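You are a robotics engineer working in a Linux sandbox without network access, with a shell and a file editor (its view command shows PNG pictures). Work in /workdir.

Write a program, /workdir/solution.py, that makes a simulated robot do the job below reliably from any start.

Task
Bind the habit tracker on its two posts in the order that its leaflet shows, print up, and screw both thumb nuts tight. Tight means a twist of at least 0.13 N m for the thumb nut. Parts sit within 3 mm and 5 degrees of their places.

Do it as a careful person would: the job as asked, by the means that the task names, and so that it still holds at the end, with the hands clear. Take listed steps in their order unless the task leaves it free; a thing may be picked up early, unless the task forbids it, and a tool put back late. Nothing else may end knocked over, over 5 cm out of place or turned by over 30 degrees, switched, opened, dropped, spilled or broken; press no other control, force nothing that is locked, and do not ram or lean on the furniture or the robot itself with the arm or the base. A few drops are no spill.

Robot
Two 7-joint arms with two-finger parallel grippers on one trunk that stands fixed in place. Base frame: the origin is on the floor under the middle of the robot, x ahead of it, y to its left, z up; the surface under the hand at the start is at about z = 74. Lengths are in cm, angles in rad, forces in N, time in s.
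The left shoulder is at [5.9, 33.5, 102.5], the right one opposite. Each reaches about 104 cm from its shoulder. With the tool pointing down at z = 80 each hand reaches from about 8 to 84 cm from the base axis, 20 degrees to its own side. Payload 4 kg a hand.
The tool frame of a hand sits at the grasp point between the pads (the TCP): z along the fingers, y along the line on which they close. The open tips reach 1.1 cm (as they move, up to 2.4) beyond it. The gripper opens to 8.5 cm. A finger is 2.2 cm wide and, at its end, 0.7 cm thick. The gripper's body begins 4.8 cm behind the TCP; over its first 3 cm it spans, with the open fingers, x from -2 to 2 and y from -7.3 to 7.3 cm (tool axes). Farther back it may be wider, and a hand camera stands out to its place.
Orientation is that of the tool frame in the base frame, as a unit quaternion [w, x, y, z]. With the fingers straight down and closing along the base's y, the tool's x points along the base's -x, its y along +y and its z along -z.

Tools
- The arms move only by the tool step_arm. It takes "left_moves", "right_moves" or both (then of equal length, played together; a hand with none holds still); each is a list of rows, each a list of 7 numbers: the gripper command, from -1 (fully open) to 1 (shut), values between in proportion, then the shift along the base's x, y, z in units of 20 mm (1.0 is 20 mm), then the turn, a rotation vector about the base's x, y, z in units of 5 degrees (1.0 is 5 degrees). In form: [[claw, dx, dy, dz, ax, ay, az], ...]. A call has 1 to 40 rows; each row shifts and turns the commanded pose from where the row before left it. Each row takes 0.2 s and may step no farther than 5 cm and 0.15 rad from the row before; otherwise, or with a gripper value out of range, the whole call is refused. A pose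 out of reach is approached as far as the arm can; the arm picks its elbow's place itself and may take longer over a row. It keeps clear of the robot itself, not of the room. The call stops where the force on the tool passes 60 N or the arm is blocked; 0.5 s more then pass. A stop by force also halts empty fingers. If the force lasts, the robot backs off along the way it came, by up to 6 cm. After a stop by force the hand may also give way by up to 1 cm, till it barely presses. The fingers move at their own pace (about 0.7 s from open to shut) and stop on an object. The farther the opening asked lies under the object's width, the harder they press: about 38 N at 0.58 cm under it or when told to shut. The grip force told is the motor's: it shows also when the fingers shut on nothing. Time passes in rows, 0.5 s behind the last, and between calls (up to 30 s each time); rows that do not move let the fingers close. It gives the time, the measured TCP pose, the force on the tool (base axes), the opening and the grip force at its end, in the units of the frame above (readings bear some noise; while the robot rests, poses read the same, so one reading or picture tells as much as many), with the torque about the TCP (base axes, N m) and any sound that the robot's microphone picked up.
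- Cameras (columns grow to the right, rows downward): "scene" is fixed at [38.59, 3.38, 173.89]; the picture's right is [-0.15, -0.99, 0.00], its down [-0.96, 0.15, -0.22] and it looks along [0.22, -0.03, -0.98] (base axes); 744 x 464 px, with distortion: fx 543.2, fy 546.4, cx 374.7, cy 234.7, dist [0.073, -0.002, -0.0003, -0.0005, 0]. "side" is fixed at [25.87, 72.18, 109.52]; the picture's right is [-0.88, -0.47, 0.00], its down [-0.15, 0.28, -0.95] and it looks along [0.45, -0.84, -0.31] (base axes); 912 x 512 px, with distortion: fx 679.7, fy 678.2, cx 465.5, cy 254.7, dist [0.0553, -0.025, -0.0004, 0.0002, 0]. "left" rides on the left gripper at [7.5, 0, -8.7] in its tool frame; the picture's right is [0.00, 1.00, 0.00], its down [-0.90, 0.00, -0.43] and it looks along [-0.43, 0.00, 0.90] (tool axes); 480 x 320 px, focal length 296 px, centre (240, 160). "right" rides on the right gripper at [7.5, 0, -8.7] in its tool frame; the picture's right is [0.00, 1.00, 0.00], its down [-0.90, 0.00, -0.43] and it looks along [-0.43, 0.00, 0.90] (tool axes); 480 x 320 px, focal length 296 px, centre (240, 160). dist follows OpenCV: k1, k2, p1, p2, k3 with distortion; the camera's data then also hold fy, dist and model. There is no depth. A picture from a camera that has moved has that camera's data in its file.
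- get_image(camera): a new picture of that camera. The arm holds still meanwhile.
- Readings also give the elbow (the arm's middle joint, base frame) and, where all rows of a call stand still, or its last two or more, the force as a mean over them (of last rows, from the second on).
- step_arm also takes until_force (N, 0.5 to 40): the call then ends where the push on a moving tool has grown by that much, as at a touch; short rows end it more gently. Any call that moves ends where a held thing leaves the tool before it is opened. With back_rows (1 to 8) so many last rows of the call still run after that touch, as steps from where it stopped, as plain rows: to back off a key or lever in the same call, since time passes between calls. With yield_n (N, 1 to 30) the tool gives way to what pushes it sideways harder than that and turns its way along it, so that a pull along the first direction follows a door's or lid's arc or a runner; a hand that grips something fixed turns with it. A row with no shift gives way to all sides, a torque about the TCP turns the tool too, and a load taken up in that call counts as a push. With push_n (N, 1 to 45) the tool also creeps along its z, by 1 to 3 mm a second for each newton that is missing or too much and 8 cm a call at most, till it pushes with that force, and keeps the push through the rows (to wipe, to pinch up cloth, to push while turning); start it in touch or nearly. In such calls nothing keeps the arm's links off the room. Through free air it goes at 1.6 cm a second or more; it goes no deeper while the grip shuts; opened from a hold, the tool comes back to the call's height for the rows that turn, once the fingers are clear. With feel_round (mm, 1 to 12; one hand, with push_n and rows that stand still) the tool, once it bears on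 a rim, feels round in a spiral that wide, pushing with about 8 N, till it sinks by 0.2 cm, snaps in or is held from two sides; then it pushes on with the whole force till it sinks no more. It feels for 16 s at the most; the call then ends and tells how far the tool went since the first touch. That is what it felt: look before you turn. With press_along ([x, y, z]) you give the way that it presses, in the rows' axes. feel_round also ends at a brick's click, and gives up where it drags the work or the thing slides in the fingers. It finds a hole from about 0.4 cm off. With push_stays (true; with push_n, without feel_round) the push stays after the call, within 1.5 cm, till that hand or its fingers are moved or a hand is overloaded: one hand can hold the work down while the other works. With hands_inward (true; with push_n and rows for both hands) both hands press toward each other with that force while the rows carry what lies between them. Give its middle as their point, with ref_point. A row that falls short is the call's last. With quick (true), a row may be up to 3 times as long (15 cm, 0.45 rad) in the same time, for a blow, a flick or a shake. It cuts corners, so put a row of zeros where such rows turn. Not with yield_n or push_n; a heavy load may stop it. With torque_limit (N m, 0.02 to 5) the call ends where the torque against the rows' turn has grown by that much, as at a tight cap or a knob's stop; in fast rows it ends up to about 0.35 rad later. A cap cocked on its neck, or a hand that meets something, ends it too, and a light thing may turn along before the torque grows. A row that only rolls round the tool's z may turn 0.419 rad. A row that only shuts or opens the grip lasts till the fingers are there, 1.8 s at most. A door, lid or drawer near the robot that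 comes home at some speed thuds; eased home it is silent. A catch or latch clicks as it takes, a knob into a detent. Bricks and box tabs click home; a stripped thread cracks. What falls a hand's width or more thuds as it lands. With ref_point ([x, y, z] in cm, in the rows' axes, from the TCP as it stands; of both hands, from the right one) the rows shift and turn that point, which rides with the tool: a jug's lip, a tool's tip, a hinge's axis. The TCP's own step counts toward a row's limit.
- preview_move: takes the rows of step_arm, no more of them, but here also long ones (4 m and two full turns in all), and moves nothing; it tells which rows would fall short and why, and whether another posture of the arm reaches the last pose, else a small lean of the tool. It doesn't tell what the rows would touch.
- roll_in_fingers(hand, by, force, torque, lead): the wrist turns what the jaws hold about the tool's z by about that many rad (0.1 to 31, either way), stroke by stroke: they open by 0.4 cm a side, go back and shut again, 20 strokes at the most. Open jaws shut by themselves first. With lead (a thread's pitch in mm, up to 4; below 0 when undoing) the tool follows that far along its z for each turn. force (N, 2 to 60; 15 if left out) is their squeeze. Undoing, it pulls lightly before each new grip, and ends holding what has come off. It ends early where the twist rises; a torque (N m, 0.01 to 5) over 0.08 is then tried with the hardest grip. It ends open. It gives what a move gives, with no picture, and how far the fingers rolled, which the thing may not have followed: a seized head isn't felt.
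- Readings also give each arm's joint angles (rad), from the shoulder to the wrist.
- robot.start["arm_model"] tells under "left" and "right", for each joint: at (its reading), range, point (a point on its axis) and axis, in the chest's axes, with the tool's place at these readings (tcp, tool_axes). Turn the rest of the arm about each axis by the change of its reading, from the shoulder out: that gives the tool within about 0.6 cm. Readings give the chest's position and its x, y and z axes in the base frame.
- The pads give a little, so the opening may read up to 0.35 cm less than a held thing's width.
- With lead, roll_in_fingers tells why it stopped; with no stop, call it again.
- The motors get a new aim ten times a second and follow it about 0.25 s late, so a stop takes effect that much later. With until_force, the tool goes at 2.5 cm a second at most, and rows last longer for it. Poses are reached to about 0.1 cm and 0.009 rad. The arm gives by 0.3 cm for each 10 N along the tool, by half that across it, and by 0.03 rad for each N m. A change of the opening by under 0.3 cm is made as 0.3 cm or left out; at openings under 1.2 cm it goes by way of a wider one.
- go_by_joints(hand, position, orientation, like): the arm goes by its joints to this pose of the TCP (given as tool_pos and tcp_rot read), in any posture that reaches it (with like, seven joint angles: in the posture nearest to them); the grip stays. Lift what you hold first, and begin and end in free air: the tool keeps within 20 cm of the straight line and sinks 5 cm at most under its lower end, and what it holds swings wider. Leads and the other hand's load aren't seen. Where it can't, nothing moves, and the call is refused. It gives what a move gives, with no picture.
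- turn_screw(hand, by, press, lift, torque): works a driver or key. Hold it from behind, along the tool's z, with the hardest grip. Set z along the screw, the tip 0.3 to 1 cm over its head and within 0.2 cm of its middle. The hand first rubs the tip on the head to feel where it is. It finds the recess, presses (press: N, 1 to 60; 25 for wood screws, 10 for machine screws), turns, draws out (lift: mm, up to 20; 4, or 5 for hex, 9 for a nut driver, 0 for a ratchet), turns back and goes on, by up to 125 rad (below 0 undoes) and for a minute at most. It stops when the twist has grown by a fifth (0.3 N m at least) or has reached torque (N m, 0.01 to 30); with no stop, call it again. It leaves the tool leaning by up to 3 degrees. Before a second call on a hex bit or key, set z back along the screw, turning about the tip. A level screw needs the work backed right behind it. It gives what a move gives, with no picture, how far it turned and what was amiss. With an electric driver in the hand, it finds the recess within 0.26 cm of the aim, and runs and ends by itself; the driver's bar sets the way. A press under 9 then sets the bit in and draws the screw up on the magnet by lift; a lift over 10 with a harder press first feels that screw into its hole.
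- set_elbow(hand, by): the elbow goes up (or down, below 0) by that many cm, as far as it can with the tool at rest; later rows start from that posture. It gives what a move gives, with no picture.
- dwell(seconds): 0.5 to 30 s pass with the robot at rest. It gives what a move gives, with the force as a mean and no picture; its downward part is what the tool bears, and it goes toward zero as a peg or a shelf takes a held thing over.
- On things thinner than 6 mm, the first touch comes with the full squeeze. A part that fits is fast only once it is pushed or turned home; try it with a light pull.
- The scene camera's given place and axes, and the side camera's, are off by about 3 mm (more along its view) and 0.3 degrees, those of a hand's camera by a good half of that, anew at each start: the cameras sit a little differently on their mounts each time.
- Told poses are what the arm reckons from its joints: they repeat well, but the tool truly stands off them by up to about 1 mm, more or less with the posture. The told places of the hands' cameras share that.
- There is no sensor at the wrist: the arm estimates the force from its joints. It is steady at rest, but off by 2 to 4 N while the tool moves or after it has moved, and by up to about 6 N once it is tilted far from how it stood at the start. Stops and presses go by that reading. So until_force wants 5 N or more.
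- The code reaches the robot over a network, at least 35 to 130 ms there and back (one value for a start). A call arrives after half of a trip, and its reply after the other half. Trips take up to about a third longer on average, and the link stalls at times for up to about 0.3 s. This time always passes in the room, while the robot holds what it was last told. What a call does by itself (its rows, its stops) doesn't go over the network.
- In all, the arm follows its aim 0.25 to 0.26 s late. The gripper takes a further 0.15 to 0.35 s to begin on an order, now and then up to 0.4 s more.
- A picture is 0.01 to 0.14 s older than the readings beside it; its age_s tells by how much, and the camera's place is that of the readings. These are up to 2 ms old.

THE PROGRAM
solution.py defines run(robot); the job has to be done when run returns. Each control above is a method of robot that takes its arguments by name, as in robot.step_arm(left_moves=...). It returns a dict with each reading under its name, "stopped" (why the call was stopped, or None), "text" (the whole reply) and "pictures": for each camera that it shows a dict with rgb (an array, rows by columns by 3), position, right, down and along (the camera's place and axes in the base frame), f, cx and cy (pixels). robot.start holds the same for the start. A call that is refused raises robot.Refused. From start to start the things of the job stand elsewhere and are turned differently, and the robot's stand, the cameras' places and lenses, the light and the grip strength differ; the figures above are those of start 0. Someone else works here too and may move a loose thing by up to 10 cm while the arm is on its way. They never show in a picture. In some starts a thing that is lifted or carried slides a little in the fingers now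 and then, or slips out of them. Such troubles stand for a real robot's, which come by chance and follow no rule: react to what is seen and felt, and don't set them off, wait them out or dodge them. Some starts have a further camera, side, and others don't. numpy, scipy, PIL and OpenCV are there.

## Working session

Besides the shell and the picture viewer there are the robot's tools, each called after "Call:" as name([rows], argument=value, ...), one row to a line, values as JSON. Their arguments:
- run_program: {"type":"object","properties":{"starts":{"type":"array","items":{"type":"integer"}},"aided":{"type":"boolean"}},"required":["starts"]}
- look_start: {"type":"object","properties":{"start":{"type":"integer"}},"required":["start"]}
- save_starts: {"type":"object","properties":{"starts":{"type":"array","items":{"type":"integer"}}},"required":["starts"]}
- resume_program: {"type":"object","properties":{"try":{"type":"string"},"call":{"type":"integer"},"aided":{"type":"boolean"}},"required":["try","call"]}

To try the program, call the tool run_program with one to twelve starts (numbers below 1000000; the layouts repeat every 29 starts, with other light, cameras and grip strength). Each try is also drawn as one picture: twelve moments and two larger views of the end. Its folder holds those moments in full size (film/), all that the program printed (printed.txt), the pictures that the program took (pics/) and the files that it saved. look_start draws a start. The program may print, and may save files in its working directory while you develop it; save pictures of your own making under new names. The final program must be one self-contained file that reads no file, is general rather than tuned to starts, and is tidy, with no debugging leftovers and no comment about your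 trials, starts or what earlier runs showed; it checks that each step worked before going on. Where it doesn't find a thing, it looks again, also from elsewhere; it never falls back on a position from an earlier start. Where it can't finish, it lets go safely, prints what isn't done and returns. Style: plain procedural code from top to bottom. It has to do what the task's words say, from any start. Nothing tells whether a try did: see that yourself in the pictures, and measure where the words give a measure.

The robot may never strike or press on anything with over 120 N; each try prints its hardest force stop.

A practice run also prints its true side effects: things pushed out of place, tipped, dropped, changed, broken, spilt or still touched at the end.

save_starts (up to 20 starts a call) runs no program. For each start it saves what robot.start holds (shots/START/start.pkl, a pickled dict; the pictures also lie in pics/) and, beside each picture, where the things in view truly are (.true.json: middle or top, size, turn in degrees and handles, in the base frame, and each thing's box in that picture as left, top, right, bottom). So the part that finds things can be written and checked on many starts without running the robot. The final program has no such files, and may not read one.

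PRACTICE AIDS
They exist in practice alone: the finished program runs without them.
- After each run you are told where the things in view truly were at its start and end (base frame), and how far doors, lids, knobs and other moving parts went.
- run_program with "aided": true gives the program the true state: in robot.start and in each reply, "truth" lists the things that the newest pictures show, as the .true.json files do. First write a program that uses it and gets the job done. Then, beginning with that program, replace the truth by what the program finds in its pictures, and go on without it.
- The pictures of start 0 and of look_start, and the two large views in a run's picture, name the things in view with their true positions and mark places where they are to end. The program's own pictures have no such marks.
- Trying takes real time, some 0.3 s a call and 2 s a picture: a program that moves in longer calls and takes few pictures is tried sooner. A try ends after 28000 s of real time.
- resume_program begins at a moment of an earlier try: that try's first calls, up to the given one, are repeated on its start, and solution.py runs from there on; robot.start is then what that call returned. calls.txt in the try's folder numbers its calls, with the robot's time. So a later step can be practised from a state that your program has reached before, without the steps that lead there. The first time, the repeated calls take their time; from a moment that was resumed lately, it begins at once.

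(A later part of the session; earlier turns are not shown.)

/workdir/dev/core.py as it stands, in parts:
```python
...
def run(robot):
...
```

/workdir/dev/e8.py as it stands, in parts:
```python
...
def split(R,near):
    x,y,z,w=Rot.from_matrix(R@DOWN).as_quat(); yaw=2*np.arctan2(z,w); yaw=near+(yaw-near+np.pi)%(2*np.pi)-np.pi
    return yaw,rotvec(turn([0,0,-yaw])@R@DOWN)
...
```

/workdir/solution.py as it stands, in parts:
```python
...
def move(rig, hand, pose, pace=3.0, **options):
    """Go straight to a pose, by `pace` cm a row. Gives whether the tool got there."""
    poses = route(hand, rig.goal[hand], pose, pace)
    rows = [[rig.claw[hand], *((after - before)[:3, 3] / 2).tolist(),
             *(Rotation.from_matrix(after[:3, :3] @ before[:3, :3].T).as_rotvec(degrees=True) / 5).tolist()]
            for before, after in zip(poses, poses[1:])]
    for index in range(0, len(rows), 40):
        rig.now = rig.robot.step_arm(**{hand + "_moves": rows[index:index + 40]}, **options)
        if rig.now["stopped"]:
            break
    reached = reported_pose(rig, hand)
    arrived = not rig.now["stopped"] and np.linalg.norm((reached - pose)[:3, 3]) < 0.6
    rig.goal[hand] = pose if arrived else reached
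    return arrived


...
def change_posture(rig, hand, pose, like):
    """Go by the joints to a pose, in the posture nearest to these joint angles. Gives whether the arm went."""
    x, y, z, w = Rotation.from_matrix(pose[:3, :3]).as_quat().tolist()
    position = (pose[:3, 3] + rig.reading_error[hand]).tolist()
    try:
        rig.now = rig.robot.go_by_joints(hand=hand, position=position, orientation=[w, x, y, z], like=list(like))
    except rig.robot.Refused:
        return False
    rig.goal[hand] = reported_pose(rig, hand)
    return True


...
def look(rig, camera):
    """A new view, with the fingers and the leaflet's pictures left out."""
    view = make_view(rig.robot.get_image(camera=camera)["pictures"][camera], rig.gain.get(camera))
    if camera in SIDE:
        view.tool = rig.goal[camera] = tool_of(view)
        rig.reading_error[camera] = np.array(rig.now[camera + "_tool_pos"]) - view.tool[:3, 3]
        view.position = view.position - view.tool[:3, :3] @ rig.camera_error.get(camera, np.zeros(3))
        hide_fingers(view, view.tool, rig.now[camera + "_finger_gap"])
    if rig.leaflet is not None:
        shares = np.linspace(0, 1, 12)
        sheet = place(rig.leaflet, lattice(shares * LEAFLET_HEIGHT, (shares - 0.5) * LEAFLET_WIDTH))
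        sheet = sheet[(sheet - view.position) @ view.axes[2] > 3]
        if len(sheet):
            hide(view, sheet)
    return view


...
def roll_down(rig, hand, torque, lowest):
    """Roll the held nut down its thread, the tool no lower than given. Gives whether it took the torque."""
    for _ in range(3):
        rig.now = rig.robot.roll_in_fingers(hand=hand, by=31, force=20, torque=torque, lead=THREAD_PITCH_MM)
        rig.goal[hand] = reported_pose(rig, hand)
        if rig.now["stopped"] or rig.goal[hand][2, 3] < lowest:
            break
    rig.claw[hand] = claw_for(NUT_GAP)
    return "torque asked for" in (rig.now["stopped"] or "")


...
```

```bash
cd /workdir; md5sum solution.py; ls runs/052_start5010; ls runs/052_start5010/pics | head -8; for d in runs/051_* runs/052_*; do echo $d $(ls $d/pics/*.png | wc -l) $(awk '{print $4}' $d/calls.txt | sed 's/step_arm/./;s/get_image/I/;s/go_by_joints//;s/roll_in_fingers/R/' | tr -d '\n'); done
```

```text
f2afa7cf7a28d93d49900f9b196505a9  solution.py
calls.txt
film
film.png
pics
printed.txt
solution.py
000_left.json
000_left.png
000_right.json
000_right.png
000_scene.json
000_scene.png
000_side.json
000_side.png
runs/051_start5003 87 ..I.I.I..I...I...I.I..I...I....I..I.I..I.....I.I......I..I..I.....I.I......I..I..I.....I.I......I..I..I.....I.I......I..I..I.....I.I......I..I..I.....I.I......I..I..I.....I.I......I..I..I.....I.I......I.I..I.....I.I......I.I..I.....I.I......I.I.I.I..I......I...I..I......I.I.....RRR..I.I.I...I.I...I......I...I..I......I.I.....RRR..I.I.
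runs/051_start5004 87 ..I.I.I..I...I...I.I..I...I....I..I.I..I.....I.I......I..I..I.....I.I......I..I..I.....I.I......I..I..I.....I.I......I..I..I.....I.I......I..I..I.....I.I......I..I..I.....I.I......I..I..I.....I.I......I.I..I.....I.I......I.I..I.....I.I......I.I.I.I...I......I...I..I......I.I.....RRR..I.I.I....I.I....I......I...I..I........I.I.....RRR..I.I.
runs/051_start5005 88 ..I.I.I..I...I...I.I..I...I....I..I.I..I.....I.I......I..I..I.....I.I......I..I..I.....I.I......I..I..I.....I.I......I..I..I.....I.I......I..I..I.....I.I......I..I..I.....I.I......I..I..I.....I.I......I.I..I.....I.I......I.I..I.....I.I......I.I.I.I..I......I...I..I.......I.I.....RRR..I.I.II....I.I....I......I...I..I......I.I.....RRR..I.I.
runs/051_start5006 87 ..I.I.I..I...I...I.I..I...I....I..I.I..I.....I.I......I..I..I.....I.I......I..I..I.....I.I......I..I..I.....I.I......I..I..I.....I.I......I..I..I.....I.I......I..I..I.....I.I......I..I..I.....I.I......I.I..I.....I.I......I.I..I.....I.I......I.I.I.I..I......I...I..I.......I.I.....RRR..I.I.I...I.I..I......I...I..I.......I.I.....RRR..I.I.
runs/051_start5007 87 ..I.I.I..I...I...I.I..I...I....I..I.I..I.....I.I......I..I..I.....I.I......I..I..I.....I.I......I..I..I.....I.I......I..I..I.....I.I......I..I..I.....I.I......I..I..I.....I.I......I..I..I.....I.I......I.I..I.....I.I......I.I..I.....I.I......I.I.I.I..I......I...I..I.......I.I.....RRR..I.I.I.I.I..I......I...I..I.......I.I.....RRR..I.I.
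runs/051_start5008 88 ..I.I.I..I...I...I.I..I...I....I..I.I..I.....I.I......I..I..I.....I.I......I..I..I.....I.I......I..I..I.....I.I......I..I..I.....I.I......I.I.I..I.....I.I......I..I..I.....I.I......I..I..I.....I.I......I.I..I.....I.I......I.I..I.....I.I......I.I.I.I..I......I...I..I......I.I.....RRR..I.I.I.I.I..I......I...I..I.......I.I.....RRR..I.I.
runs/052_start5009 87 ..I.I.I..I...I...I.I..I...I....I..I.I..I.....I.I......I..I..I.....I.I......I..I..I.....I.I......I..I..I.....I.I......I..I..I.....I.I......I..I..I.....I.I......I..I..I.....I.I......I..I..I.....I.I......I.I..I.....I.I......I.I..I.....I.I......I.I.I.I...I......I...I..I......I.I.....RRR..I.I.I.I.I..I......I...I..I.......I.I.....RRR..I.I.
runs/052_start5010 92 ..I.I.I..I...I...I.I..I...I....I..I.I..I.....I.I......I..I..I.....I.I......I..I..I.....I.I......I..I..I.....I.I......I..I..I.....I.I......I..I..I.....I.I......I..I..I.....I.I......I..I..I.....I.I......I.I..I.....I.I......I.I..I.....I.I......I.I.I.I..I......I...I..I.......I.I.....RRR..I.I.I...I.I...I........I..I..I.I....I......I...I..I.......I.I.....RRR..I.I.
runs/052_start5011 92 ..I.I.I..I...I...I.I..I...I....I..I.I..I.....I.I......I..I..I.....I.I......I..I..I.....I.I......I..I..I.....I.I......I..I..I.....I.I......I..I..I.....I......I..I.I..I.....I.I......I..I..I.....I.I......I..I..I.....I.I......I.I..I.....I.I......I.I..I.....I.I......I.I.I.I...I......I...I..I.......I.I.....RRR..I.I.I.I.I..I......I...I..I......I.I.....RRR..I.I.
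runs/052_start5012 87 ..I.I.I..I...I...I.I..I...I....I..I.I..I.....I.I......I..I..I.....I.I......I..I..I.....I.I......I..I..I.....I.I......I..I..I.....I.I......I..I..I.....I.I......I..I..I.....I.I......I..I..I.....I.I......I.I..I.....I.I......I.I..I.....I.I......I.I.I.I..I......I...I..I.......I.I.....RRR..I.I.I...I.I..I......I...I..I.......I.I.....RRR..I.I.
runs/052_start5013 109 ..I.I.I..I...I...I.I..I...I....I..I.I..I.....I.I......I..I..I.....I.I......I..I..I.....I.I......I..I..I.....I.I......I..I..I.....I.I......I..I..I.....I.I......I..I..I.....I.I......I..I..I.....I.I......I.I..I.....I.I......I.I..I.....I.I......I.I.I.I..I......I...I..I.......I.I.....RRR..I.I.I..I.I..I...I..............I.I..I......I...I..I...........I....I.I..I.I.I.I..I..............I.I.I...I..............I.I..I......I...I..I......I.I.....RRR..I.I.
runs/052_start5014 93 ..I.I.I..I...I...I.I..I...I....I..I.I..I.....I.I......I..I..I.....I.I......I..I..I.....I.I......I..I..I.....I.I......I..I..I.....I.I......I..I..I.....I.I......I..I..I.....I.I......I..I..I..........I.I..I.I.I..I.....I.I......I..I...I.....I.I......I.I..I.....I.I......I.I.I.I...I......I...I..I......I.I.....RRR..I.I.I.I.I...I......I...I..I.......I.I.....RRR..I.I.
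```

```bash
cd /workdir; cat > dev/fin.py <<'E'
import glob,cv2,numpy as np
def strip(run,idx):
    fs=[f for f in sorted(glob.glob(f'/workdir/runs/{run}/pics/*.png')) if '/000_' not in f]
    out=[]
    for i in idx:
        im=cv2.resize(cv2.imread(fs[i]),(300,200),interpolation=cv2.INTER_AREA)
        cv2.putText(im,run[-4:]+' '+fs[i].split('/')[-1][:-4],(3,14),0,0.45,(0,0,255),1); out.append(im)
    return np.hstack(out)
def pos(run,pattern):
    s=''.join({'step_arm':'.','get_image':'I','roll_in_fingers':'R'}.get(l.split()[3],'') for l in open(f'/workdir/runs/{run}/calls.txt'))
    return s[:s.index(pattern)].count('I')
a=pos('052_start5010','I........I..I..I.I'); b=pos('052_start5011','I.....I......I..I.I'); c=pos('052_start5014','I..........I.I..I.I.I'); d=pos('052_start5013','I..............I.I..I......I...I..I...........')
rows=[strip('052_start5010',range(a-1,a+5)),strip('052_start5011',range(b-1,b+5)),strip('052_start5014',range(c-1,c+5)),strip('052_start5013',[d-2,d,d+2,d+6,d+13,d+17])]
cv2.imwrite('/workdir/dev/m.png',np.vstack(rows))
E
python dev/fin.py
```

```text
(no output)
```

View /workdir/dev/m.png

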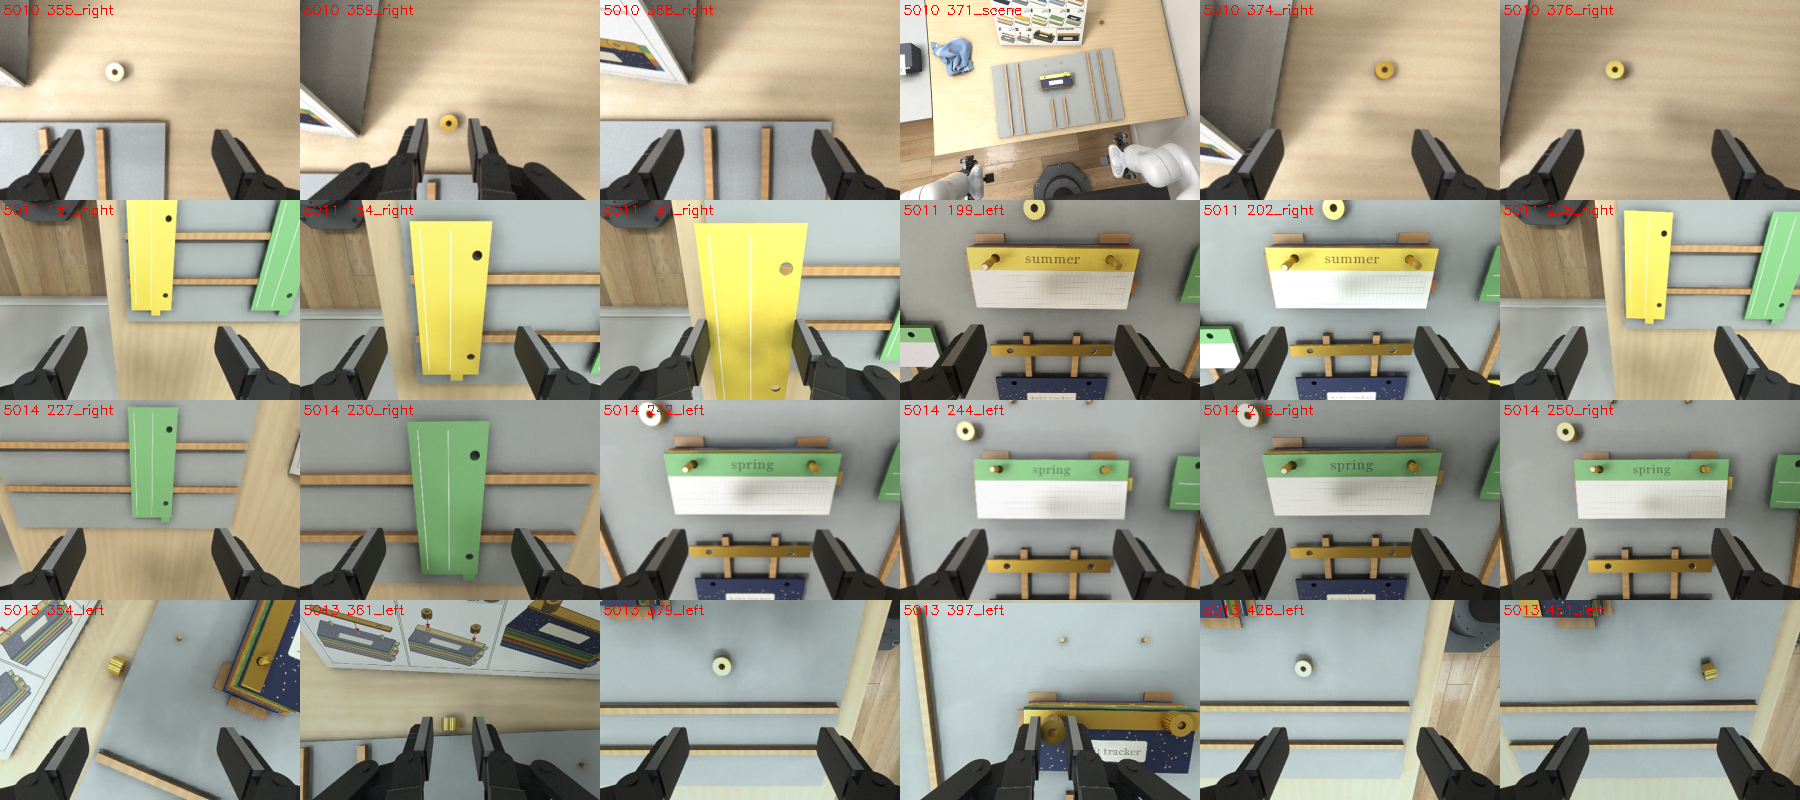

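```bash
cd /workdir; python - <<'E'
import glob,cv2,numpy as np
t=[]
for d in sorted(glob.glob('runs/051_*')+glob.glob('runs/052_*')):
    f=sorted(glob.glob(d+'/pics/*.png'))[-2]
    im=cv2.resize(cv2.imread(f),(420,280)); cv2.putText(im,d[-4:],(3,16),0,0.6,(0,0,255),2); t.append(im)
cv2.imwrite('dev/m.png',np.vstack([np.hstack(t[i:i+4]) for i in (0,4,8)]))
E
cmp solution.py runs/052_start5014/solution.py && cmp solution.py runs/051_start5003/solution.py && echo "solution.py is the tested file"
```

```text
solution.py is the tested file
```

View /workdir/dev/m.png

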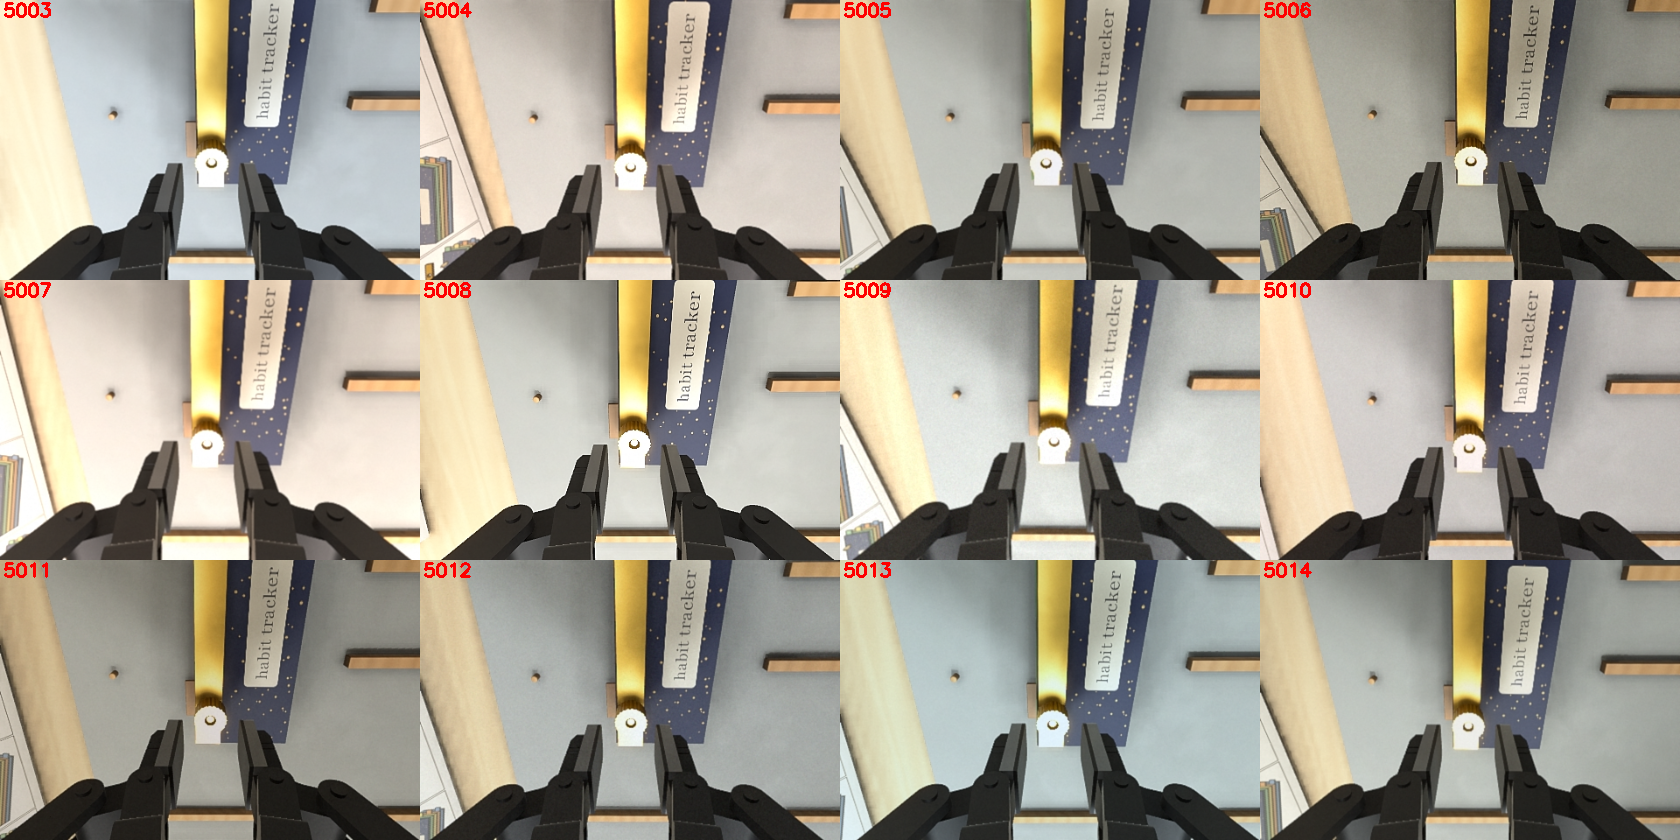

